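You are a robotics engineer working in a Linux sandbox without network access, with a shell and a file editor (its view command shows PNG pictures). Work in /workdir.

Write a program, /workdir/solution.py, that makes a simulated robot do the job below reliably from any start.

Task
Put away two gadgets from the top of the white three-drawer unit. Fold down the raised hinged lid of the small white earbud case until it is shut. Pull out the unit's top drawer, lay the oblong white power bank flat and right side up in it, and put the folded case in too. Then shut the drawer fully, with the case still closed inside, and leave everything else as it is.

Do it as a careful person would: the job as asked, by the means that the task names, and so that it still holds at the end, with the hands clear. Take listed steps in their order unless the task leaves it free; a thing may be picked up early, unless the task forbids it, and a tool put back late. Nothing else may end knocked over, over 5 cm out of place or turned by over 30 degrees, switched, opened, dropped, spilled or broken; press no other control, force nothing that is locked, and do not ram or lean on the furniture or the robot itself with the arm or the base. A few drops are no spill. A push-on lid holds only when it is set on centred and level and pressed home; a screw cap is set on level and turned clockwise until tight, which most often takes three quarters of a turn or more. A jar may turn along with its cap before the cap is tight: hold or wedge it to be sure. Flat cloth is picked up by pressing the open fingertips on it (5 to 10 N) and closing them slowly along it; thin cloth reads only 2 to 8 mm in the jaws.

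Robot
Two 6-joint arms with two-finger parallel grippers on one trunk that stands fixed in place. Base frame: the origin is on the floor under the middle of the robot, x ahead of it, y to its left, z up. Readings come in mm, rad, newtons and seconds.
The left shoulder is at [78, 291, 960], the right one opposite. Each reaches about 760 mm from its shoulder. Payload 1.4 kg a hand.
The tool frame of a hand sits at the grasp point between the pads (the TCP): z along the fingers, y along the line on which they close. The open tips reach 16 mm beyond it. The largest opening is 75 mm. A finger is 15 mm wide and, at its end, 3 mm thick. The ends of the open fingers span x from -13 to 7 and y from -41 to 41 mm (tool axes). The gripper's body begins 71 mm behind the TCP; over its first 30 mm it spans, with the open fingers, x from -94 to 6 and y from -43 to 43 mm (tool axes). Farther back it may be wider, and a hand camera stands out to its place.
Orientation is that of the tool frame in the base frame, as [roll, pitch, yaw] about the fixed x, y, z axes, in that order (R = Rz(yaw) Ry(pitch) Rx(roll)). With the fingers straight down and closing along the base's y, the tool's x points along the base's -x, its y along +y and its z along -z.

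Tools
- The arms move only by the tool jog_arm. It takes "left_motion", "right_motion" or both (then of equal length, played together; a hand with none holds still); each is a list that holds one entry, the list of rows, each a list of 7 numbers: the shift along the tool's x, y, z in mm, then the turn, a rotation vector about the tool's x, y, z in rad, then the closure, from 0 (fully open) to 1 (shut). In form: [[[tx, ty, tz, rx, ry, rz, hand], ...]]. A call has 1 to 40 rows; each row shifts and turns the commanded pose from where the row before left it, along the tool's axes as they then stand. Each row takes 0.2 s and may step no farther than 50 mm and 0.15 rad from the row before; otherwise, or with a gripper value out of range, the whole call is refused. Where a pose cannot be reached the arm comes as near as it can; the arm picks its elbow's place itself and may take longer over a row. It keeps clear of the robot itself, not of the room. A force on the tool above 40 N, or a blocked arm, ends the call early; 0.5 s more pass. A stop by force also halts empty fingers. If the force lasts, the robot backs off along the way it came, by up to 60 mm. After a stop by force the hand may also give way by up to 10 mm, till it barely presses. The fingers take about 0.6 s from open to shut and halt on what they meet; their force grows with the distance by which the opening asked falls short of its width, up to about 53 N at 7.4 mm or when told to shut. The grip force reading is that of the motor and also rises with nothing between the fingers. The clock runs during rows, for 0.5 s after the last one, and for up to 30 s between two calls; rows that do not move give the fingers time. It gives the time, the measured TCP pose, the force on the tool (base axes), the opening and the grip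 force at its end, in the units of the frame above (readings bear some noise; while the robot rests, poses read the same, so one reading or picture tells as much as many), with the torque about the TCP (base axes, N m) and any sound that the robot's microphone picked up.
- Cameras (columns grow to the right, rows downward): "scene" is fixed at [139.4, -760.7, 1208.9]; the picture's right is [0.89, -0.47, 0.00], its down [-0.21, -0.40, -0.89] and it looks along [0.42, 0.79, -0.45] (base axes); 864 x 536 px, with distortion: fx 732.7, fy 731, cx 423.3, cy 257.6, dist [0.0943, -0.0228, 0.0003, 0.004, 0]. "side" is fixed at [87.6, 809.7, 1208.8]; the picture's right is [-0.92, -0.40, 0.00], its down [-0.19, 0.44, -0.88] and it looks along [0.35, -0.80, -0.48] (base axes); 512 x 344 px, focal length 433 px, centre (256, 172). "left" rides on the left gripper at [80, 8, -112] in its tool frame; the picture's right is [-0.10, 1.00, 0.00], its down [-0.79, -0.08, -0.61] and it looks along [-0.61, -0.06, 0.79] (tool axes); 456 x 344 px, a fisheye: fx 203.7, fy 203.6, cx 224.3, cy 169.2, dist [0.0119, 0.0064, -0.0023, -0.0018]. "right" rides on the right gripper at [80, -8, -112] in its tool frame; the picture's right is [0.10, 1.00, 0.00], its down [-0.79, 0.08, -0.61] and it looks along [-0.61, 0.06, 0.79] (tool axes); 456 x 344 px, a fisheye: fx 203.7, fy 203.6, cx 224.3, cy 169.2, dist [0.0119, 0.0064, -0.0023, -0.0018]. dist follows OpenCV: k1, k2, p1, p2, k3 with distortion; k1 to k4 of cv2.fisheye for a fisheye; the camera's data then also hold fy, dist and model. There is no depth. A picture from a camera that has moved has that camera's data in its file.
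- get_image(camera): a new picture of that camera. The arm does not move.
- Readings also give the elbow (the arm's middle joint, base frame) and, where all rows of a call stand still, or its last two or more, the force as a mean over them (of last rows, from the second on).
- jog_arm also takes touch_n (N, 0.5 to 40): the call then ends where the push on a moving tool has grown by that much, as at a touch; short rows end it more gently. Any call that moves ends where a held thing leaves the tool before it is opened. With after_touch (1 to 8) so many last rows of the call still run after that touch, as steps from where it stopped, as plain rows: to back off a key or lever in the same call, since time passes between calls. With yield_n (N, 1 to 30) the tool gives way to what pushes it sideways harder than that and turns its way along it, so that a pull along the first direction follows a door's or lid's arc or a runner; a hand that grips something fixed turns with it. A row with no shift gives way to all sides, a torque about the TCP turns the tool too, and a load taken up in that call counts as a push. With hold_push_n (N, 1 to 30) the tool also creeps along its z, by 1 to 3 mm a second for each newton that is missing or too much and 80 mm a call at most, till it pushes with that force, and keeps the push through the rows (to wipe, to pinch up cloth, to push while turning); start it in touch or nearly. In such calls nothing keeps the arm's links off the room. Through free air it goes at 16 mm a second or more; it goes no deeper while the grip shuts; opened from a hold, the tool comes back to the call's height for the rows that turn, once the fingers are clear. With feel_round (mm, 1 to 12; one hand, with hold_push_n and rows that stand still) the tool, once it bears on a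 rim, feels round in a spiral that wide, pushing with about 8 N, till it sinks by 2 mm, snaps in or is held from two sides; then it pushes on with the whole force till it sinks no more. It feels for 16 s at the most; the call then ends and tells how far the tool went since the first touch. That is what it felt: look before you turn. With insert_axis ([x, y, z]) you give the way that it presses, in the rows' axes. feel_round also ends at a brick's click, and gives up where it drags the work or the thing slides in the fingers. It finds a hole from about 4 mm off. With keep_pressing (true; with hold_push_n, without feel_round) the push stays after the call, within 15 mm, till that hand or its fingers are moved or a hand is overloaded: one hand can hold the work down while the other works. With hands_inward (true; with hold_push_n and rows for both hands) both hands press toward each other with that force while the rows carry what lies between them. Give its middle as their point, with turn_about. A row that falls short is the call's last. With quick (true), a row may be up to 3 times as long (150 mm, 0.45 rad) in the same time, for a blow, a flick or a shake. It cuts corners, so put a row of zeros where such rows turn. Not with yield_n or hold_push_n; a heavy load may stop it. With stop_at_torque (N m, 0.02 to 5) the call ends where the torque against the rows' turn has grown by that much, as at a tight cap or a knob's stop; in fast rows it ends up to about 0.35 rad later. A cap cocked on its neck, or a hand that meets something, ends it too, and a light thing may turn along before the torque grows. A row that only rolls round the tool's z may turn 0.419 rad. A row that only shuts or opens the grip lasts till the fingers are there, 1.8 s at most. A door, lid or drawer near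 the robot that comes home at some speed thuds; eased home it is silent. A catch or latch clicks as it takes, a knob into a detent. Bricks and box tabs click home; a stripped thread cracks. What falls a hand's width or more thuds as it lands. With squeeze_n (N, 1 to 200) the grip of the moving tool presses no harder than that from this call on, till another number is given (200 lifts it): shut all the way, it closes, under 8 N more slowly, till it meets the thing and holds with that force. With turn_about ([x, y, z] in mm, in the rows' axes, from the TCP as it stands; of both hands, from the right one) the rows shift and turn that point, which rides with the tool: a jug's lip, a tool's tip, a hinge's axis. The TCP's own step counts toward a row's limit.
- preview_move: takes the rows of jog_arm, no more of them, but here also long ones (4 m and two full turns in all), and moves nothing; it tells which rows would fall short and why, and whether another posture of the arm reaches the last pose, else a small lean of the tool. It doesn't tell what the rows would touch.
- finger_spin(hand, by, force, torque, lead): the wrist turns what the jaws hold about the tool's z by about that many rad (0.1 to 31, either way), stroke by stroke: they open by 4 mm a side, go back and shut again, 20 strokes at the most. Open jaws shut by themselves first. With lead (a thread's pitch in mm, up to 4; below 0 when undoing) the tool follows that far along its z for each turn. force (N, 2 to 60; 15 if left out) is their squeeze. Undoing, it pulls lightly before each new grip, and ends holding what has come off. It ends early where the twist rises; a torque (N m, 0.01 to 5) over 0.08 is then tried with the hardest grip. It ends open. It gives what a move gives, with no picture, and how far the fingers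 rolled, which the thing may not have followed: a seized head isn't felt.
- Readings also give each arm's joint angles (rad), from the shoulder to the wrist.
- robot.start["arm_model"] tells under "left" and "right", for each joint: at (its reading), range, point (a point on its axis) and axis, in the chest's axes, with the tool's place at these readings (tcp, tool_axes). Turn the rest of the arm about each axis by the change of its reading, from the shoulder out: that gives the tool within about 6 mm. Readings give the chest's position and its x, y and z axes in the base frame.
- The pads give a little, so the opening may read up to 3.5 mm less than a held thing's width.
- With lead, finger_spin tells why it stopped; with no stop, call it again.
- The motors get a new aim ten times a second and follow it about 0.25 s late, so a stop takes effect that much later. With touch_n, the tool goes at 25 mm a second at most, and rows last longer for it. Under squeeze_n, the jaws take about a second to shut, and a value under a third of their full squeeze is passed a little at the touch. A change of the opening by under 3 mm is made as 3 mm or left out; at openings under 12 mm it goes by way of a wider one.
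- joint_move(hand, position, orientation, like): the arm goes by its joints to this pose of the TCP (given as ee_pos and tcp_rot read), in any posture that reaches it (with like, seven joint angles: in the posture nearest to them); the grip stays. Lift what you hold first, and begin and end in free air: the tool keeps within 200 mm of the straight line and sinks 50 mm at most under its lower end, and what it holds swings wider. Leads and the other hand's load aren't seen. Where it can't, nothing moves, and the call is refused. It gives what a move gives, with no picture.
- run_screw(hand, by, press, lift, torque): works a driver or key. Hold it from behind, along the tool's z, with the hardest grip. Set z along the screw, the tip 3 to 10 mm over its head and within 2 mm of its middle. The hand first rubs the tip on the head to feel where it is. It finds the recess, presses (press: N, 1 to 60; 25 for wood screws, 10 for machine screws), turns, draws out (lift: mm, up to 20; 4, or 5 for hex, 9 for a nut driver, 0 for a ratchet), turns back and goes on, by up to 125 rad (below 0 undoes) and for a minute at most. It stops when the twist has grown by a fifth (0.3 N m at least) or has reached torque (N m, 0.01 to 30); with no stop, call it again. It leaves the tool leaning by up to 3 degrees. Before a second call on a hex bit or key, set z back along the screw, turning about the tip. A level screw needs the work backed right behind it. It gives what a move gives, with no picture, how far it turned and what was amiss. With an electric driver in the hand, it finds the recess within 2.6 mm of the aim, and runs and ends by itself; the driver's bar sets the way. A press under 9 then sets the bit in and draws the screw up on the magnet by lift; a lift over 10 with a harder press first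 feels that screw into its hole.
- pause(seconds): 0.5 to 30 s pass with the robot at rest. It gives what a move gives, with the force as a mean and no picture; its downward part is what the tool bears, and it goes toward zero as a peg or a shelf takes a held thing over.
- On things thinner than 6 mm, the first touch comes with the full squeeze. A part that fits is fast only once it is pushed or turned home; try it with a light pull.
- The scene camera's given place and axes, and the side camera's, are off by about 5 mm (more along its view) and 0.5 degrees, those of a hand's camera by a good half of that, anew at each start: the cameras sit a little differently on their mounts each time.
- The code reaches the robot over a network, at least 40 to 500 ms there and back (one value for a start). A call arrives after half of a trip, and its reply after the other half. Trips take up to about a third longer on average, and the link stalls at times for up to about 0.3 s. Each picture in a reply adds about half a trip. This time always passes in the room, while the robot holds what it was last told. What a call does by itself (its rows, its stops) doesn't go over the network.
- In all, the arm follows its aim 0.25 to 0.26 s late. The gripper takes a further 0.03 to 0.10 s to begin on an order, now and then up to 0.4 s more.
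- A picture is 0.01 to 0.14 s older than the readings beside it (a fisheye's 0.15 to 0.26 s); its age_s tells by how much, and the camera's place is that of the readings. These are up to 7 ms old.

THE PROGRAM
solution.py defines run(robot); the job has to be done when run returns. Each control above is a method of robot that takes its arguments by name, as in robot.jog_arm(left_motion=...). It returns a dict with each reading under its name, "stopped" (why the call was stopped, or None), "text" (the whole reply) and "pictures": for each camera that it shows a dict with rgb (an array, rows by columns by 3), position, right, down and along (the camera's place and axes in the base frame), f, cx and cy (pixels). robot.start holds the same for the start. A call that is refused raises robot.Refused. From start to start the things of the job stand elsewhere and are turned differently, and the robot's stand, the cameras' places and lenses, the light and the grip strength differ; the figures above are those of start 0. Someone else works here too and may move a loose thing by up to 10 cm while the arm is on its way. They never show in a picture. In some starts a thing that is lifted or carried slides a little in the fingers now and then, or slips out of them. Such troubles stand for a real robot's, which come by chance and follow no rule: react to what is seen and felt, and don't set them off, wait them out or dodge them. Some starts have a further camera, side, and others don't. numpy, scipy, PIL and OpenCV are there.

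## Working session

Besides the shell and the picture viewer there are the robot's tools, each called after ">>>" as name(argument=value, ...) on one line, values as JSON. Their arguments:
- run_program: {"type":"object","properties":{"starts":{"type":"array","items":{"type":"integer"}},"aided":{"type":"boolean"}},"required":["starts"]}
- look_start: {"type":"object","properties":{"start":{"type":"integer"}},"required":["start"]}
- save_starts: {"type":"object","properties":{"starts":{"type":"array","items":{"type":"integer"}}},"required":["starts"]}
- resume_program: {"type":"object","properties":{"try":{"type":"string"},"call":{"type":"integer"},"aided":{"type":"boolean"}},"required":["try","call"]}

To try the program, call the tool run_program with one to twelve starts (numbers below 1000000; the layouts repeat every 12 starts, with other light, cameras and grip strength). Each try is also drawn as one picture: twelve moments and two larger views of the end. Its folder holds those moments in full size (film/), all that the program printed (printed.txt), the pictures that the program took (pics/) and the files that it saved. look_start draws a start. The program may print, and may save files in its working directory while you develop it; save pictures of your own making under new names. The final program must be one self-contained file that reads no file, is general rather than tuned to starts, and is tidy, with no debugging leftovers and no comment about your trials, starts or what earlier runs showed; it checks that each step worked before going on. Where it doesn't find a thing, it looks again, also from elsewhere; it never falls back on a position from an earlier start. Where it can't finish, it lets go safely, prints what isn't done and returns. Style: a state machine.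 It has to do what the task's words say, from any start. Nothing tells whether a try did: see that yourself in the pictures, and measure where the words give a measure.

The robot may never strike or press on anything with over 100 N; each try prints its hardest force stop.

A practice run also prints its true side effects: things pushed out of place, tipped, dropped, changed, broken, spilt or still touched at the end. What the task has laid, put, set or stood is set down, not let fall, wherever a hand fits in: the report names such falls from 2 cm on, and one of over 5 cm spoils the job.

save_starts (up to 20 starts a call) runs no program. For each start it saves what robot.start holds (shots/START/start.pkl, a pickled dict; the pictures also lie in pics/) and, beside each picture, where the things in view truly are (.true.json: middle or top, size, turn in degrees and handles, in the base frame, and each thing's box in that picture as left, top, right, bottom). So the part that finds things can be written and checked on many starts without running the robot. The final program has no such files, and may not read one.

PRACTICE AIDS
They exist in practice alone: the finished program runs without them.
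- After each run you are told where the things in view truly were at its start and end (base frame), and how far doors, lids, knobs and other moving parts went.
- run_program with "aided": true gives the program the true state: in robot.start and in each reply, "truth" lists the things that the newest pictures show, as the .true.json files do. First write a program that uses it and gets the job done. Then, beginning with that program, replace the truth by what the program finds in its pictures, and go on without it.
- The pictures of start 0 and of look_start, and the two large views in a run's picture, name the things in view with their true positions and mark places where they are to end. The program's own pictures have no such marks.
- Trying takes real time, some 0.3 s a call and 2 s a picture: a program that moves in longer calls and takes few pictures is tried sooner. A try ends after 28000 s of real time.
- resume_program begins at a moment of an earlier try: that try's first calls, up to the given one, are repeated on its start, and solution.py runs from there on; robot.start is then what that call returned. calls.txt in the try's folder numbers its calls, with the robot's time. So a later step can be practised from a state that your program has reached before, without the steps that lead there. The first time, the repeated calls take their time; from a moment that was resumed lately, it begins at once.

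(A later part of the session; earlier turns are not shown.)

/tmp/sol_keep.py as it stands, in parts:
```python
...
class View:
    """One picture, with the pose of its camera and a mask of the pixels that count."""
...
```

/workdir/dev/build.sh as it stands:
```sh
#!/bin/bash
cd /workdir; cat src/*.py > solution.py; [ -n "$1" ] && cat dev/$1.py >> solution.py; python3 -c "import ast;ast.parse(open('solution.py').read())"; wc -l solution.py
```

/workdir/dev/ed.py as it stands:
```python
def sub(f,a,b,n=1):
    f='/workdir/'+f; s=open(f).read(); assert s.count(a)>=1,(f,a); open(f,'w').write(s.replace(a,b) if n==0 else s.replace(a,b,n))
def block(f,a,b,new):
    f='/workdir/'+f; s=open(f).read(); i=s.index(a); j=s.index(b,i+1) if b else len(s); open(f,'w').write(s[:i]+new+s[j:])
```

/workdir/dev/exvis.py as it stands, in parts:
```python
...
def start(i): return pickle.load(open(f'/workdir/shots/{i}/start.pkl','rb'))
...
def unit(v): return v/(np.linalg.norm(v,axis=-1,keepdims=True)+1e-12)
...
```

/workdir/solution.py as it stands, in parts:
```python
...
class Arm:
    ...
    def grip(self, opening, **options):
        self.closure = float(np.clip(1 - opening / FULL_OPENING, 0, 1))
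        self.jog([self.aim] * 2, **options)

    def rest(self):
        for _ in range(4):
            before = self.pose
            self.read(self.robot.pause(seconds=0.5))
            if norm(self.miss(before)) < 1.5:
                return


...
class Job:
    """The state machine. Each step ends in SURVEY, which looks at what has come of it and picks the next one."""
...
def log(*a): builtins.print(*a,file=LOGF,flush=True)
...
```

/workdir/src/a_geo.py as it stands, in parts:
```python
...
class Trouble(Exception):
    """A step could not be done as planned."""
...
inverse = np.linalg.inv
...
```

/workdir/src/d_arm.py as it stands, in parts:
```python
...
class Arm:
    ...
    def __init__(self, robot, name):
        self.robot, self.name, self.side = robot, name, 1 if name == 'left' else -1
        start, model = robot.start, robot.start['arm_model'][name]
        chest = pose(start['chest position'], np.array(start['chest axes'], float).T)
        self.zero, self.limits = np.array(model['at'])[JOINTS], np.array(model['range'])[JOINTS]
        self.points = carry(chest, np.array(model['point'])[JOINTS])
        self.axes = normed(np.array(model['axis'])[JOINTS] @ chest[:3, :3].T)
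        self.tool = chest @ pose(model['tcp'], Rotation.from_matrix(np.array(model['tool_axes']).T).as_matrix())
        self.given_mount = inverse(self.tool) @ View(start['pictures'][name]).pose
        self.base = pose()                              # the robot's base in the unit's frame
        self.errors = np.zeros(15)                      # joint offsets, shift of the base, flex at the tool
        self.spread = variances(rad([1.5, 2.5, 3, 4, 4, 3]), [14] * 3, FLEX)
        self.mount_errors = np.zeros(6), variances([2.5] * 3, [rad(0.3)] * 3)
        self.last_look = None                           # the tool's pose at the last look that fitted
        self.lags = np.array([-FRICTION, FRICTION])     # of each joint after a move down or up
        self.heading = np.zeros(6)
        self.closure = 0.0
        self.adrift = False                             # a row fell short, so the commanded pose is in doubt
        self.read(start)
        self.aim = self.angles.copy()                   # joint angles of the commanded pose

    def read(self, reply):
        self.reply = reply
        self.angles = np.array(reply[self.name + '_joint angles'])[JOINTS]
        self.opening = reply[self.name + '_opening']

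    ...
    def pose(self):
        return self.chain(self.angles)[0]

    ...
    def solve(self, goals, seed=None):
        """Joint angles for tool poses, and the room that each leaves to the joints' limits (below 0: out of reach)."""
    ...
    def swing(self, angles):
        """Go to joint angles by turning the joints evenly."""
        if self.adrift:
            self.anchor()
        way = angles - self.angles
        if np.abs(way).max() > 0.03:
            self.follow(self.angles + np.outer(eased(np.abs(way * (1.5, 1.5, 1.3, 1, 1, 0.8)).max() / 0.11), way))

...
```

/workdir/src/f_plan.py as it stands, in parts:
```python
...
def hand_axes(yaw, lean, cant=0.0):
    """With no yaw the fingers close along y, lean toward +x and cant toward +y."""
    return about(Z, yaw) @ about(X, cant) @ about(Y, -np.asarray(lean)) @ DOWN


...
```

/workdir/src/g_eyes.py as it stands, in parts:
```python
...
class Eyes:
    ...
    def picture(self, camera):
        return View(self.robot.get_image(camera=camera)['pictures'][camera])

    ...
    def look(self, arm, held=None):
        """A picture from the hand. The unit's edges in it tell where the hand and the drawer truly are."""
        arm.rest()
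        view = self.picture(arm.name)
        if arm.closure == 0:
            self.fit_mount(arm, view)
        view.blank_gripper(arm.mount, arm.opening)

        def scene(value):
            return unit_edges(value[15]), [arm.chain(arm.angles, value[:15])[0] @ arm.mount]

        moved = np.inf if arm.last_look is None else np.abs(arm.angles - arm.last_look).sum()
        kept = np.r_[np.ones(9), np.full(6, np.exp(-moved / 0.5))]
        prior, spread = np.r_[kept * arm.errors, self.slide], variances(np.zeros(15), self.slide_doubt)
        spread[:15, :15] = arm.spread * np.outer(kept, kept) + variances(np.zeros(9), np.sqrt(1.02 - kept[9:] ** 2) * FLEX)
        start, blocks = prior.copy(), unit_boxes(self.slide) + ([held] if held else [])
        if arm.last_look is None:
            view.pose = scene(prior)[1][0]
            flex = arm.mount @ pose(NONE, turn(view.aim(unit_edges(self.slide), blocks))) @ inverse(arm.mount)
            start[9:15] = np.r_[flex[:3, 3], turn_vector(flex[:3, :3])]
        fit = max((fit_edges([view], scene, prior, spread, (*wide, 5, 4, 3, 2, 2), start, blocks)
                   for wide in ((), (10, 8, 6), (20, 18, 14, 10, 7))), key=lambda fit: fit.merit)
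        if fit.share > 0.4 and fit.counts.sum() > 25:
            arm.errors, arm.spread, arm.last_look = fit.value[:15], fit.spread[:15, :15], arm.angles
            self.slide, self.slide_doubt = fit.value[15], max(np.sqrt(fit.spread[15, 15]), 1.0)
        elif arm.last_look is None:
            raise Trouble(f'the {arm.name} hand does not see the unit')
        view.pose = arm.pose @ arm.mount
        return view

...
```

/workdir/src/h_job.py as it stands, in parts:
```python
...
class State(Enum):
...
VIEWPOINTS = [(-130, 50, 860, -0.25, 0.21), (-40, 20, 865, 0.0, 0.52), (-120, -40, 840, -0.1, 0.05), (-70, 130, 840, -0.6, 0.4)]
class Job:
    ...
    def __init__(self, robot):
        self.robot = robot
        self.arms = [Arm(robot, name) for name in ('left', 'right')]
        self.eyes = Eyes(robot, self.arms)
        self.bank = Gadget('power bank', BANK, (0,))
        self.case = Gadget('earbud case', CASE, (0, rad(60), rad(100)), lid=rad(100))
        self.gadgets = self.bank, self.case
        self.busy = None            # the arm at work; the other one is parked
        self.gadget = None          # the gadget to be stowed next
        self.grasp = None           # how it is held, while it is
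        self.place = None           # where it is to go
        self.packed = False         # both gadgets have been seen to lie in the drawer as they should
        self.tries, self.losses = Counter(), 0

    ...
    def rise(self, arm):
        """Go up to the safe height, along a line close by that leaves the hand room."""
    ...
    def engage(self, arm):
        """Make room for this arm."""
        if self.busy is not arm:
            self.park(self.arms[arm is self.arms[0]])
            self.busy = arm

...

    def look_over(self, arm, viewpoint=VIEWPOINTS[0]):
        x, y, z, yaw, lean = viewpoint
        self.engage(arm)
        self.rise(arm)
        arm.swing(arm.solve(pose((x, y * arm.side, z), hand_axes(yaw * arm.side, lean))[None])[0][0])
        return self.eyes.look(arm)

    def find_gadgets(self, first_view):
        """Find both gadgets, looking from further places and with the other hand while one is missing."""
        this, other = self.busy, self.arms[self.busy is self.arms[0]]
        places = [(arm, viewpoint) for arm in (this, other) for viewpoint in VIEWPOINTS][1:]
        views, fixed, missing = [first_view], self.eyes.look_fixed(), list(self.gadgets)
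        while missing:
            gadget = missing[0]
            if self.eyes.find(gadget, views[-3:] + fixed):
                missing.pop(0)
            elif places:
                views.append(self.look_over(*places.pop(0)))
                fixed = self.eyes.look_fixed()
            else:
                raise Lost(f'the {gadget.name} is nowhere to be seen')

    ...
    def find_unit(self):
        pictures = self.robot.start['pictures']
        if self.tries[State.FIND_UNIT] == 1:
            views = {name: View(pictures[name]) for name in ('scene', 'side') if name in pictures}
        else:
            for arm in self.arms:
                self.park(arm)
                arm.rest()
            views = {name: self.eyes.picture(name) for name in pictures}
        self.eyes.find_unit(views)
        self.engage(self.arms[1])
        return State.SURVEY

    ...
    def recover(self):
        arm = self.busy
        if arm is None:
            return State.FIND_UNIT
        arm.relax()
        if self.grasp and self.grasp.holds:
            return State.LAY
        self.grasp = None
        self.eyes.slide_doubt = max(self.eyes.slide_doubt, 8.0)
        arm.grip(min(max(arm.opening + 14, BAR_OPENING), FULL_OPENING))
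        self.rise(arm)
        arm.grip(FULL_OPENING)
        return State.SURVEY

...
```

View /workdir/view/a.png

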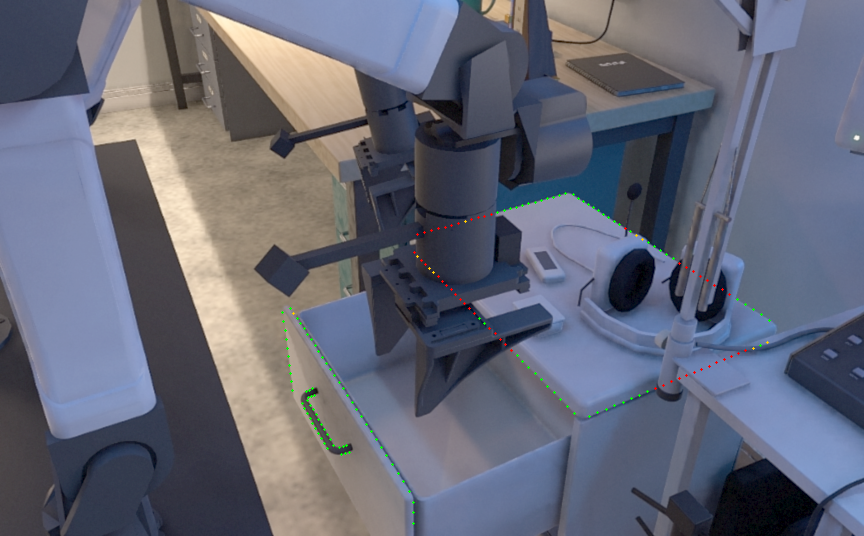

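```bash
cd /workdir; python3 - <<'E'
exec(open('dev/ed.py').read())
sub('src/d_arm.py',"""        self.given_mount = inverse(self.tool) @ View(start['pictures'][name]).pose
""","""        tool = pose(start[name + '_ee_pos'], Rotation.from_euler('xyz', start[name + '_tcp_rot']).as_matrix())
        self.given_mount = inverse(tool) @ View(start['pictures'][name]).pose
""")
sub('src/g_eyes.py',"""        elif arm.last_look is None:
            raise Trouble(f'the {arm.name} hand does not see the unit')
""","")
block('src/h_job.py',"    def look_over(","    def find_gadgets",'''    def look_over(self, arm, viewpoints=VIEWPOINTS):
        """A picture from the first viewpoint, or from the next ones while the hand has not yet seen the unit."""
        self.engage(arm)
        self.rise(arm)
        for x, y, z, yaw, lean in viewpoints:
            arm.swing(arm.solve(pose((x, y * arm.side, z), hand_axes(yaw * arm.side, lean))[None])[0][0])
            view = self.eyes.look(arm)
            if arm.last_look is not None:
                return view
        raise Trouble(f'the {arm.name} hand does not see the unit')

''')
sub('src/h_job.py',"places = [(arm, viewpoint) for arm in (this, other) for viewpoint in VIEWPOINTS][1:]","places = [(arm, VIEWPOINTS[k:]) for arm in (this, other) for k in range(len(VIEWPOINTS))][1:]")
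sub('src/h_job.py',"""        arm = self.busy
        if arm is None:
            return State.FIND_UNIT
""","""        if all(arm.last_look is None for arm in self.arms):
            return State.FIND_UNIT
        arm = self.busy
""")
sub('src/h_job.py',"""            views = {name: self.eyes.picture(name) for name in pictures}
""","""            self.busy = None
            views = {name: self.eyes.picture(name) for name in pictures}
""")
E
dev/build.sh tail
```

```text
1451 solution.py
```

>>> resume_program(try="010_start15", call=73, aided=true)

```text
start 15: the program ran to its end; ended at 436 s after 130 calls; force stops 0; side effects: none; picture: runs/015_start15/film.png
truly, at the start (base frame, mm): earbud case lid middle [619.0, -40.0, 741.0], turned to 100.0 degrees (shut 0.0, open 100.0); white unit top drawer middle [625.0, 31.0, 531.0], slid to 12.0 (shut 0.0, open 240.0); white power bank middle [600.0, 80.0, 707.0], turned -90.0 degrees; white unit top drawer top [688.0, 35.0, 464.0], turned -87.0 degrees; earbud case middle [590.0, -40.0, 709.0], turned -90.0 degrees; microphone cable middle [362.0, -268.0, 1264.0]; microphone arm lower link middle [671.0, -211.0, 990.0], turned to -0.0 degrees (shut -10.0, open 25.0); microphone arm swivel middle [665.0, -209.0, 788.0], turned to 0.0 degrees (shut -50.0, open 35.0); headset cable middle [768.0, 83.0, 705.0]
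truly, at the end (base frame, mm): earbud case lid middle [651.0, 32.0, 485.0], turned to -0.0 degrees (shut 0.0, open 100.0); white unit top drawer middle [637.0, 32.0, 531.0], slid to -0.0 (shut 0.0, open 240.0); white power bank middle [642.0, 129.0, 471.0], turned -101.0 degrees; white unit top drawer top [700.0, 36.0, 464.0], turned -87.0 degrees; earbud case middle [651.0, 32.0, 473.0], turned -11.0 degrees; microphone cable middle [362.0, -268.0, 1264.0]; microphone arm lower link middle [671.0, -211.0, 990.0], turned to -0.0 degrees (shut -10.0, open 25.0); microphone arm swivel middle [665.0, -209.0, 788.0], turned to 0.0 degrees (shut -50.0, open 35.0)
truly, parts that move: earbud case lid turns from 0 (shut) to 100 (open) degrees: 100 at the start, -0 to 100 on the way, -0 at the end; white unit top drawer slides from 0 (shut) to 240 (open) mm: 12 at the start, -0 to 214.4 on the way, -0 at the end; microphone arm lower link turns from -10 (shut) to 25 (open) degrees: -0 at the start, -0 to -0 on the way, -0 at the end; microphone arm swivel turns from -50 (shut) to 35 (open) degrees: 0 at the start, 0 to 0 on the way, 0 at the end; audio interface dim key slides from 0 (shut) to 2 (open) mm: -0 at the start, -0 to -0 on the way, -0 at the end; audio interface low cut key slides from 0 (shut) to 2 (open) mm: -0 at the start, -0 to -0 on the way, -0 at the end; audio interface phantom key slides from 0 (shut) to 2 (open) mm: -0 at the start, -0 to -0 on the way, -0 at the end; audio interface mute key slides from 0 (shut) to 2 (open) mm: -0 at the start, -0 to -0 on the way, -0 at the end
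```

```bash
cd /workdir; cat runs/015_start15/log.txt | grep -v 'look#' | cut -c1-150 | head -50
```

```text
anchored [-0.  0.  0. -0.  0.  0.]
anchored [0. 0. 0. 0. 0. 0.]
FIND_UNIT #5 t=161.9
SURVEY #6 t=165.4
   seen bank 23/4 [134.5  36.7 699.9] -17 0 true [134.   35.6 700. ] -18 0 
   seen case 35/8 [ 45.4 -68.3 700.2] -4 0 true [ 44.4 -69.1 700. ] -4 0 -0.0
PICK #10 t=170.0
DRAW_NEAR #10 t=170.0
  plan right [ 47.4  24.8 717. ] yaw 55 lean 45 cant -0 -> [-110.6   83.4  481.1] yaw 75 lean 45 cant 0
  plan left [145.7  35.4 721.2] yaw -30 lean 50 cant 0 way [-79.5   3.3   0. ]
   seen bank 11/0 [134.3  36.2 700.3] -15 0 true [134.   35.6 700. ] -18 0 
  entered #20 t=205.6 miss [ 1.8 -1.   2.7] F [-5.5, 1.7, 1.7] op 18.0 q3 0.75
SURVEY #23 t=217.0
   UNSEEN bank 9/0 [ 49.1  41.5 700. ] -22 0 true [ 50.2  41.8 700. ] -22 0 
   UNSEEN bank 4/4 [  36.4 -104.6  463.7] -90 0 true [ 50.2  41.8 700. ] -22 0 
   seen bank 29/0 [ 50.   41.6 699.5] -21 0 true [ 50.2  41.8 700. ] -22 0 
   seen case 47/0 [ 44.3 -70.  700.7] -4 0 true [ 44.4 -69.1 700. ] -4 0 -0.0
PICK #32 t=229.4
  plan right [ 42.2  26.3 716.6] yaw 57 lean 45 cant 0 -> [-110.9   83.4  481.1] yaw 75 lean 45 cant 0
   seen bank 19/0 [ 50.2  45.  699.7] -22 0 true [ 50.2  41.8 700. ] -22 0 
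   seen bank 10/0 [ 49.9  45.2 700. ] -22 0 true [ 50.2  41.8 700. ] -22 0 
  entered #42 t=254.9 miss [-0.6  0.1  1. ] F [-1.6, -1.4, 2.7] op 62.5 q3 0.87
  gripped #43 t=257.4 [ 48.   38.1 704.4] F [-1.1, -2.0, 0.9] op 34.5 q3 0.86
LAY #43 t=257.4
   held [ 44.2  40.5 730.4] -33 op 34.5 true [ 45.2  42.1 728. ] -34 2 
   held [-108.1   98.1  734.1] -15 op 34.5 true [-108.9   94.6  733. ] -16 2 
   held [-111.    94.8  484.3] -15 op 34.5 true [-111.    92.7  486. ] -14 1 
  pressed True #55 t=279.4 [-108.2   91.6  466.1] F [-3.4, -3.4, 5.2] op 34.5 q3 0.89
SURVEY #60 t=289.9
   seen bank 43/0 [-105.8   97.1  463.5] -15 0 true [-104.8   96.3  464. ] -14 0 
   seen case 31/4 [ 45.1 -68.4 700.3] -4 0 true [ 44.4 -69.1 700. ] -4 0 -0.0
PICK #64 t=295.3
  plan right [ 42.  -68.2 718.7] yaw -4 lean 35 cant -0 -> [-107.    -3.   482.4] yaw 75 lean 35 cant 0
   seen case 22/0 [ 45.  -70.1 700.1] -4 0 true [ 44.4 -69.1 700. ] -4 0 -0.0
   seen case 19/2 [ 43.3 -70.1 700.5] -4 0 true [ 44.4 -69.1 700. ] -4 0 -0.0
  entered #72 t=313.2 miss [-1.4  1.4 -0.6] F [-4.1, -3.5, 2.0] op 75.0 q3 1.02
  gripped #73 t=315.3 [ 45.2 -68.6 703.6] F [-2.6, -1.5, 1.8] op 59.5 q3 1.01
LAY #73 t=315.3
   held [ 39.2 -71.1 738.6] -4 op 59.5 true [ 40.3 -70.8 738. ] -4 1 -0.0
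   held [-108.6   -3.4  738. ] 74 op 59.5 true [-110.1   -7.5  739. ] 74 1 -0.0
   held [-111.3   -0.5  485.2] 75 op 59.5 true [-112.    -5.4  490. ] 76 1 0.0
  pressed True #87 t=343.3 [-101.6    6.9  462.8] F [-1.2, -0.9, 4.3] op 59.5 q3 1.11
SURVEY #92 t=353.6
   seen bank 44/0 [-105.9   97.1  463.5] -15 0 true [-104.8   96.3  464. ] -14 0 
   seen case 44/3 [-102.9    0.3  463.8] 75 0 true [-102.7   -1.   464. ] 76 0 0.0
SHUT_DRAWER #97 t=360.4
  plan left [-247.9   10.   584.6] yaw -90 lean -5 cant 15 -> [-35.6  10.  584.6] yaw -90 lean 5 cant 20 0
  entered #107 t=387.2 miss [ 0.4 -1.6 -0.6] F [-1.2, 1.9, 3.1] op 24.0 q3 1.61
  gripped #108 t=389.4 [-244.4   12.1  567.7] F [-1.9, 0.4, 2.3] op 9.0 q3 1.60
  pressed True #119 t=412.3 [-25.4   8.8 562.8] F [-12.0, 2.0, 7.8] op 9.0 q3 0.84
```

```bash
cd /workdir; cat > dev/inj_drop.py <<'E'

def inject(job):
    old=Job.check_hold; count=Counter()
    def new(self):
        count[self.gadget.name]+=1
        if count[self.gadget.name]==2:
            log('INJECT drop'); a=self.grasp.arm; a.grip(self.grasp.width+6); a.rest(); a.grip(0)
        old(self)
    Job.check_hold=new
E
dev/build.sh tail; cat dev/inj_drop.py >> solution.py; grep -n "^PICK" runs/013_start20/log.txt
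```

```text
1451 solution.py
32:PICK #52 t=96.0
52:PICK #83 t=147.3
```

>>> resume_program(try="013_start20", call=50, aided=true)

```text
start 20: the program ran to its end; ended at 377 s after 151 calls; force stops 0; side effects: none; picture: runs/016_start20/film.png
truly, at the start (base frame, mm): earbud case lid middle [619.0, -40.0, 741.0], turned to 100.0 degrees (shut 0.0, open 100.0); white unit top drawer middle [625.0, 31.0, 531.0], slid to 12.0 (shut 0.0, open 240.0); white power bank middle [600.0, 80.0, 707.0], turned -90.0 degrees; white unit top drawer top [688.0, 35.0, 464.0], turned -86.0 degrees; earbud case middle [590.0, -40.0, 709.0], turned -90.0 degrees; microphone arm lower link middle [671.0, -210.0, 990.0], turned to -0.0 degrees (shut -10.0, open 25.0); microphone arm swivel middle [665.0, -209.0, 788.0], turned to 0.0 degrees (shut -50.0, open 35.0); microphone cable middle [362.0, -268.0, 1264.0]; white gaming headset middle [735.0, -98.0, 783.0], turned -90.0 degrees; microphone cable to the interface middle [772.0, -243.0, 758.0]
truly, at the end (base frame, mm): earbud case lid middle [645.0, 70.0, 466.0], turned to -0.0 degrees (shut 0.0, open 100.0); white unit top drawer middle [637.0, 32.0, 531.0], slid to -0.0 (shut 0.0, open 240.0); white power bank middle [649.0, -33.0, 471.0], turned -73.0 degrees; white unit top drawer top [700.0, 36.0, 464.0], turned -86.0 degrees; earbud case middle [645.0, 70.0, 478.0], turned -13.0 degrees; microphone cable middle [362.0, -268.0, 1264.0]; microphone arm lower link middle [671.0, -210.0, 990.0], turned to -0.0 degrees (shut -10.0, open 25.0); microphone arm swivel middle [665.0, -209.0, 788.0], turned to 0.0 degrees (shut -50.0, open 35.0)
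truly, parts that move: earbud case lid turns from 0 (shut) to 100 (open) degrees: 100 at the start, -0 to 100 on the way, -0 at the end; white unit top drawer slides from 0 (shut) to 240 (open) mm: 12 at the start, -0 to 214.5 on the way, -0 at the end; microphone arm lower link turns from -10 (shut) to 25 (open) degrees: -0 at the start, -0 to -0 on the way, -0 at the end; microphone arm swivel turns from -50 (shut) to 35 (open) degrees: 0 at the start, 0 to 0 on the way, 0 at the end; audio interface dim key slides from 0 (shut) to 2 (open) mm: -0 at the start, -0 to -0 on the way, -0 at the end; audio interface low cut key slides from 0 (shut) to 2 (open) mm: -0 at the start, -0 to -0 on the way, -0 at the end; audio interface phantom key slides from 0 (shut) to 2 (open) mm: -0 at the start, -0 to -0 on the way, -0 at the end; audio interface monitor knob turns from 0 (shut) to 270 (open) degrees: 180 at the start, 180 to 180 on the way, 180 at the end
LAY: the power bank has slipped out of the fingers
LAY: the earbud case has slipped out of the fingers
```

```bash
cd /workdir; cat runs/016_start20/log.txt | cut -c1-150 | sed -n '/INJECT/,$p' | head -90
```

```text
INJECT drop
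   !! 30 154.9 thud None
  gripped #32 t=158.4 [-106.  -103.6  745.2] F [4.1, -2.7, -1.5] op 0.0 q3 1.54
 look#34 left share 0.53 n 43 d [ 3.4  1.  -4.1] [-0.   0.5 -0. ] slide 211.2 true 212.8
>>> LAY: the power bank has slipped out of the fingers
RECOVER #34 t=159.5
SURVEY #38 t=165.5
 look#41 left share 0.79 n 109 d [ 1.9 -2.4  2.5] [-0.  -0.2  0.2] slide 210.9 true 212.8
   UNSEEN bank 0/0 [ 40.8  23.3 699.1] -89 0 true [-109.6  -78.6  464. ] 14 0 
   seen bank 40/3 [-108.6  -78.   464.1] 14 0 true [-109.6  -78.6  464. ] 14 0 
   seen case 33/3 [ 45.  -68.9 700.5] -4 0 true [ 44.4 -68.  700. ] -4 0 -0.0
PICK #42 t=170.0
  plan left [-109.1  -75.9  483. ] yaw -76 lean 30 cant 0 -> [-109.1  -75.9  483. ] yaw -76 lean 30 cant 0
 look#46 left share 0.00 n 0 d [-0.1  0.5 -0.5] [-0.1  0.1 -0.1] slide 210.9 true 212.8
   seen bank 26/0 [-109.   -90.6  462.3] 15 0 true [-109.6  -78.6  464. ] 14 0 
 look#50 left share 0.00 n 0 d [0. 0. 0.] [0. 0. 0.] slide 210.9 true 212.8
   seen bank 26/0 [-111.1  -93.1  462.8] 14 0 true [-109.6  -78.6  464. ] 14 0 
  entered #51 t=190.8 miss [ 0.3 -1.4  2.1] F [0.4, 0.3, 3.2] op 63.0 q3 0.80
  gripped #52 t=192.9 [-110.7  -96.2  466.3] F [2.8, -2.2, -0.6] op 34.7 q3 0.79
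LAY #52 t=192.9
 look#55 left share 0.00 n 0 d [-0.4 -0.4  0. ] [0. 0. 0.] slide 210.9 true 212.6
   held [-114.9  -90.   483.7] 14 op 34.7 true [-113.3  -74.4  484. ] 14 1 
  pressed True #59 t=202.2 [-106.4  -81.9  465.9] F [-4.8, 2.6, 5.5] op 34.7 q3 0.88
SURVEY #64 t=211.1
 look#67 left share 0.85 n 105 d [-0.3 -1.1  0. ] [-0.  -0.1  0. ] slide 210.5 true 212.6
   seen bank 45/0 [-106.5  -65.1  463.9] 14 0 true [-107.8  -65.7  464. ] 14 0 
   seen case 34/2 [ 44.9 -68.5 700.2] -4 0 true [ 44.4 -68.  700. ] -4 0 -0.0
PICK #68 t=215.6
  plan right [ 41.8 -68.2 718.6] yaw -4 lean 35 cant -0 -> [-106.    57.   482.4] yaw 75 lean 35 cant 0
 look#72 right share 0.85 n 73 d [-0.7  1.9  0.1] [-0.1  0.4 -0.3] slide 210.5 true 212.6
   seen case 22/0 [ 45.4 -67.5 700. ] -3 0 true [ 44.4 -68.  700. ] -4 0 -0.0
 look#76 right share 0.82 n 78 d [-1.  -0.2 -0.4] [-0.3  0.2 -0.2] slide 210.5 true 212.6
   seen case 21/0 [ 44.2 -69.1 700.4] -3 0 true [ 44.4 -68.  700. ] -4 0 -0.0
  entered #77 t=236.0 miss [1.6 0.4 1.3] F [-9.7, -4.5, 4.1] op 75.0 q3 1.01
  gripped #78 t=237.8 [ 50.  -69.4 704.3] F [-5.6, -2.8, 1.3] op 59.6 q3 1.00
LAY #78 t=237.8
 look#81 right share 0.81 n 81 d [-0.2  0.1 -0.8] [ 0.   0.1 -0. ] slide 210.5 true 212.6
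   held [ 44.3 -71.3 736.4] -4 op 59.6 true [ 42.2 -70.9 733. ] -4 3 -0.0
INJECT drop
   !! 83 249.2 thud None
  gripped #85 t=253.6 [-106.2   59.8  743.3] F [0.1, 0.4, 0.3] op 0.0 q3 1.43
 look#87 right share 0.69 n 51 d [ 0.8 -1.3 -1.5] [0.5 0.3 0.4] slide 210.5 true 212.5
>>> LAY: the earbud case has slipped out of the fingers
RECOVER #87 t=254.7
SURVEY #91 t=260.5
 look#94 right share 0.80 n 88 d [1.2 2.3 0.6] [-0.6 -0.5 -0.1] slide 210.3 true 212.5
   seen bank 45/0 [-106.7  -64.7  463.8] 14 0 true [-107.8  -65.7  464. ] 14 0 
   UNSEEN case 0/0 [ 21.9 -57.1 700. ] 0 0 true [-113.2   41.8  469. ] 74 180 -0.0
   seen case 31/9 [-112.2   42.4  463.7] 73 0 true [-113.2   41.8  469. ] 74 180 -0.0
PICK #95 t=265.0
  plan right [-113.2   39.5  482.1] yaw 73 lean 35 cant -0 -> [-113.2   39.5  482.1] yaw 73 lean 35 cant -0
 look#99 right share 0.88 n 8 d [0. 0. 0.] [-0.  0. -0.] slide 210.3 true 212.5
   seen case 9/0 [-118.3   48.7  463.3] 74 0 true [-113.2   41.8  469. ] 74 180 -0.0
 look#103 right share 0.00 n 4 d [0.7 0.5 0.5] [ 0.1 -0.1 -0. ] slide 210.3 true 212.5
   seen case 13/0 [-120.6   50.5  463.7] 74 0 true [-113.2   41.8  469. ] 74 180 -0.0
  entered #104 t=294.7 miss [-0.8  0.4  0.8] F [-2.7, -3.3, 6.8] op 75.0 q3 0.98
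  gripped #105 t=296.3 [-119.7   54.7  468.3] F [-3.0, -3.5, 4.0] op 59.6 q3 0.97
LAY #105 t=296.3
 look#108 right share 0.00 n 3 d [0. 0. 0.] [ 0. -0. -0.] slide 210.3 true 212.4
   held [-126.    48.8  483.8] 74 op 59.6 true [-119.4   39.2  487. ] 74 179 0.0
  pressed True #111 t=304.1 [-109.1   48.3  467.4] F [-4.5, -2.7, 6.6] op 59.6 q3 0.94
SURVEY #116 t=313.1
 look#119 right share 0.80 n 87 d [-0.3  0.2 -0.3] [-0.1 -0.1  0. ] slide 210.4 true 212.4
   seen bank 40/2 [-106.3  -64.6  463.9] 14 0 true [-106.8  -65.8  464. ] 14 0 
   seen case 28/0 [-103.1   38.8  463.7] 73 0 true [-104.5   37.3  469. ] 74 180 -0.0
SHUT_DRAWER #120 t=317.5
  plan left [-246.    10.   584.6] yaw -90 lean 0 cant 15 -> [-35.6  10.  584.6] yaw -90 lean 0 cant 20 0
 look#125 left share 0.83 n 82 d [ 4.  11.7  2.5] [ 0.   0.5 -0.1] slide 211.3 true 212.4
 look#129 left share 0.95 n 57 d [-0.6  0.3  0.4] [ 0.1 -0.1  0. ] slide 211.4 true 212.4
  entered #130 t=340.1 miss [ 1.1 -2.2  2. ] F [-2.2, 1.0, 3.3] op 24.6 q3 1.73
  gripped #131 t=342.3 [-242.5   11.   570.2] F [-1.5, 0.3, 3.0] op 9.5 q3 1.72
  pressed True #140 t=359.3 [-26.   12.  567.6] F [-15.0, 6.0, 11.2] op 9.5 q3 0.74
 look#146 left share 0.76 n 130 d [-3.3  1.   0.4] [ 0.3 -0.4 -0. ] slide -0.2 true -0.0
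SURVEY #146 t=366.7
 look#150 left share 0.84 n 232 d [ 2.6 -0.8  1.7] [-0.2 -0.   0.2] slide -0.6 true -0.0
FINISH #150 t=373.9
```

```bash
cd /workdir; ls; ls dev src; cat dev/build.sh; wc -l src/*.py
```

```text
dev
pics
runs
shots
solution.py
src
start0
view
dev:
aided_tail.py
ba.py
build.sh
core.py
crops.py
ed.py
edges.py
ex1.py
ex2.py
exbase.py
exbase2.py
exvis.py
fing.py
handerr.pkl
inj_drop.py
kin.py
lib.py
over.py
p.pkl
sheet.py
t1.py
t2.py
t3.py
t4.py
t5.py
t6.py
t_edge.py
t_edge2.py
t_find.py
t_fixed.py
t_lag.py
t_lay.py
t_log.py
t_look.py
t_open.py
t_plan.py
t_plan2.py
t_reach.py
t_reach2.py
t_shape.py
t_show.py
t_show2.py
t_sweep.py
t_unit.py
t_x.py
tail.py
test_core.py
vis.py

src:
a_geo.py
b_edges.py
c_view.py
d_arm.py
e_gadget.py
f_plan.py
g_eyes.py
h_job.py
#!/bin/bash
cd /workdir; cat src/*.py > solution.py; [ -n "$1" ] && cat dev/$1.py >> solution.py; python3 -c "import ast;ast.parse(open('solution.py').read())"; wc -l solution.py
  145 src/a_geo.py
  106 src/b_edges.py
  185 src/c_view.py
  227 src/d_arm.py
   38 src/e_gadget.py
  177 src/f_plan.py
  149 src/g_eyes.py
  341 src/h_job.py
 1368 total
```

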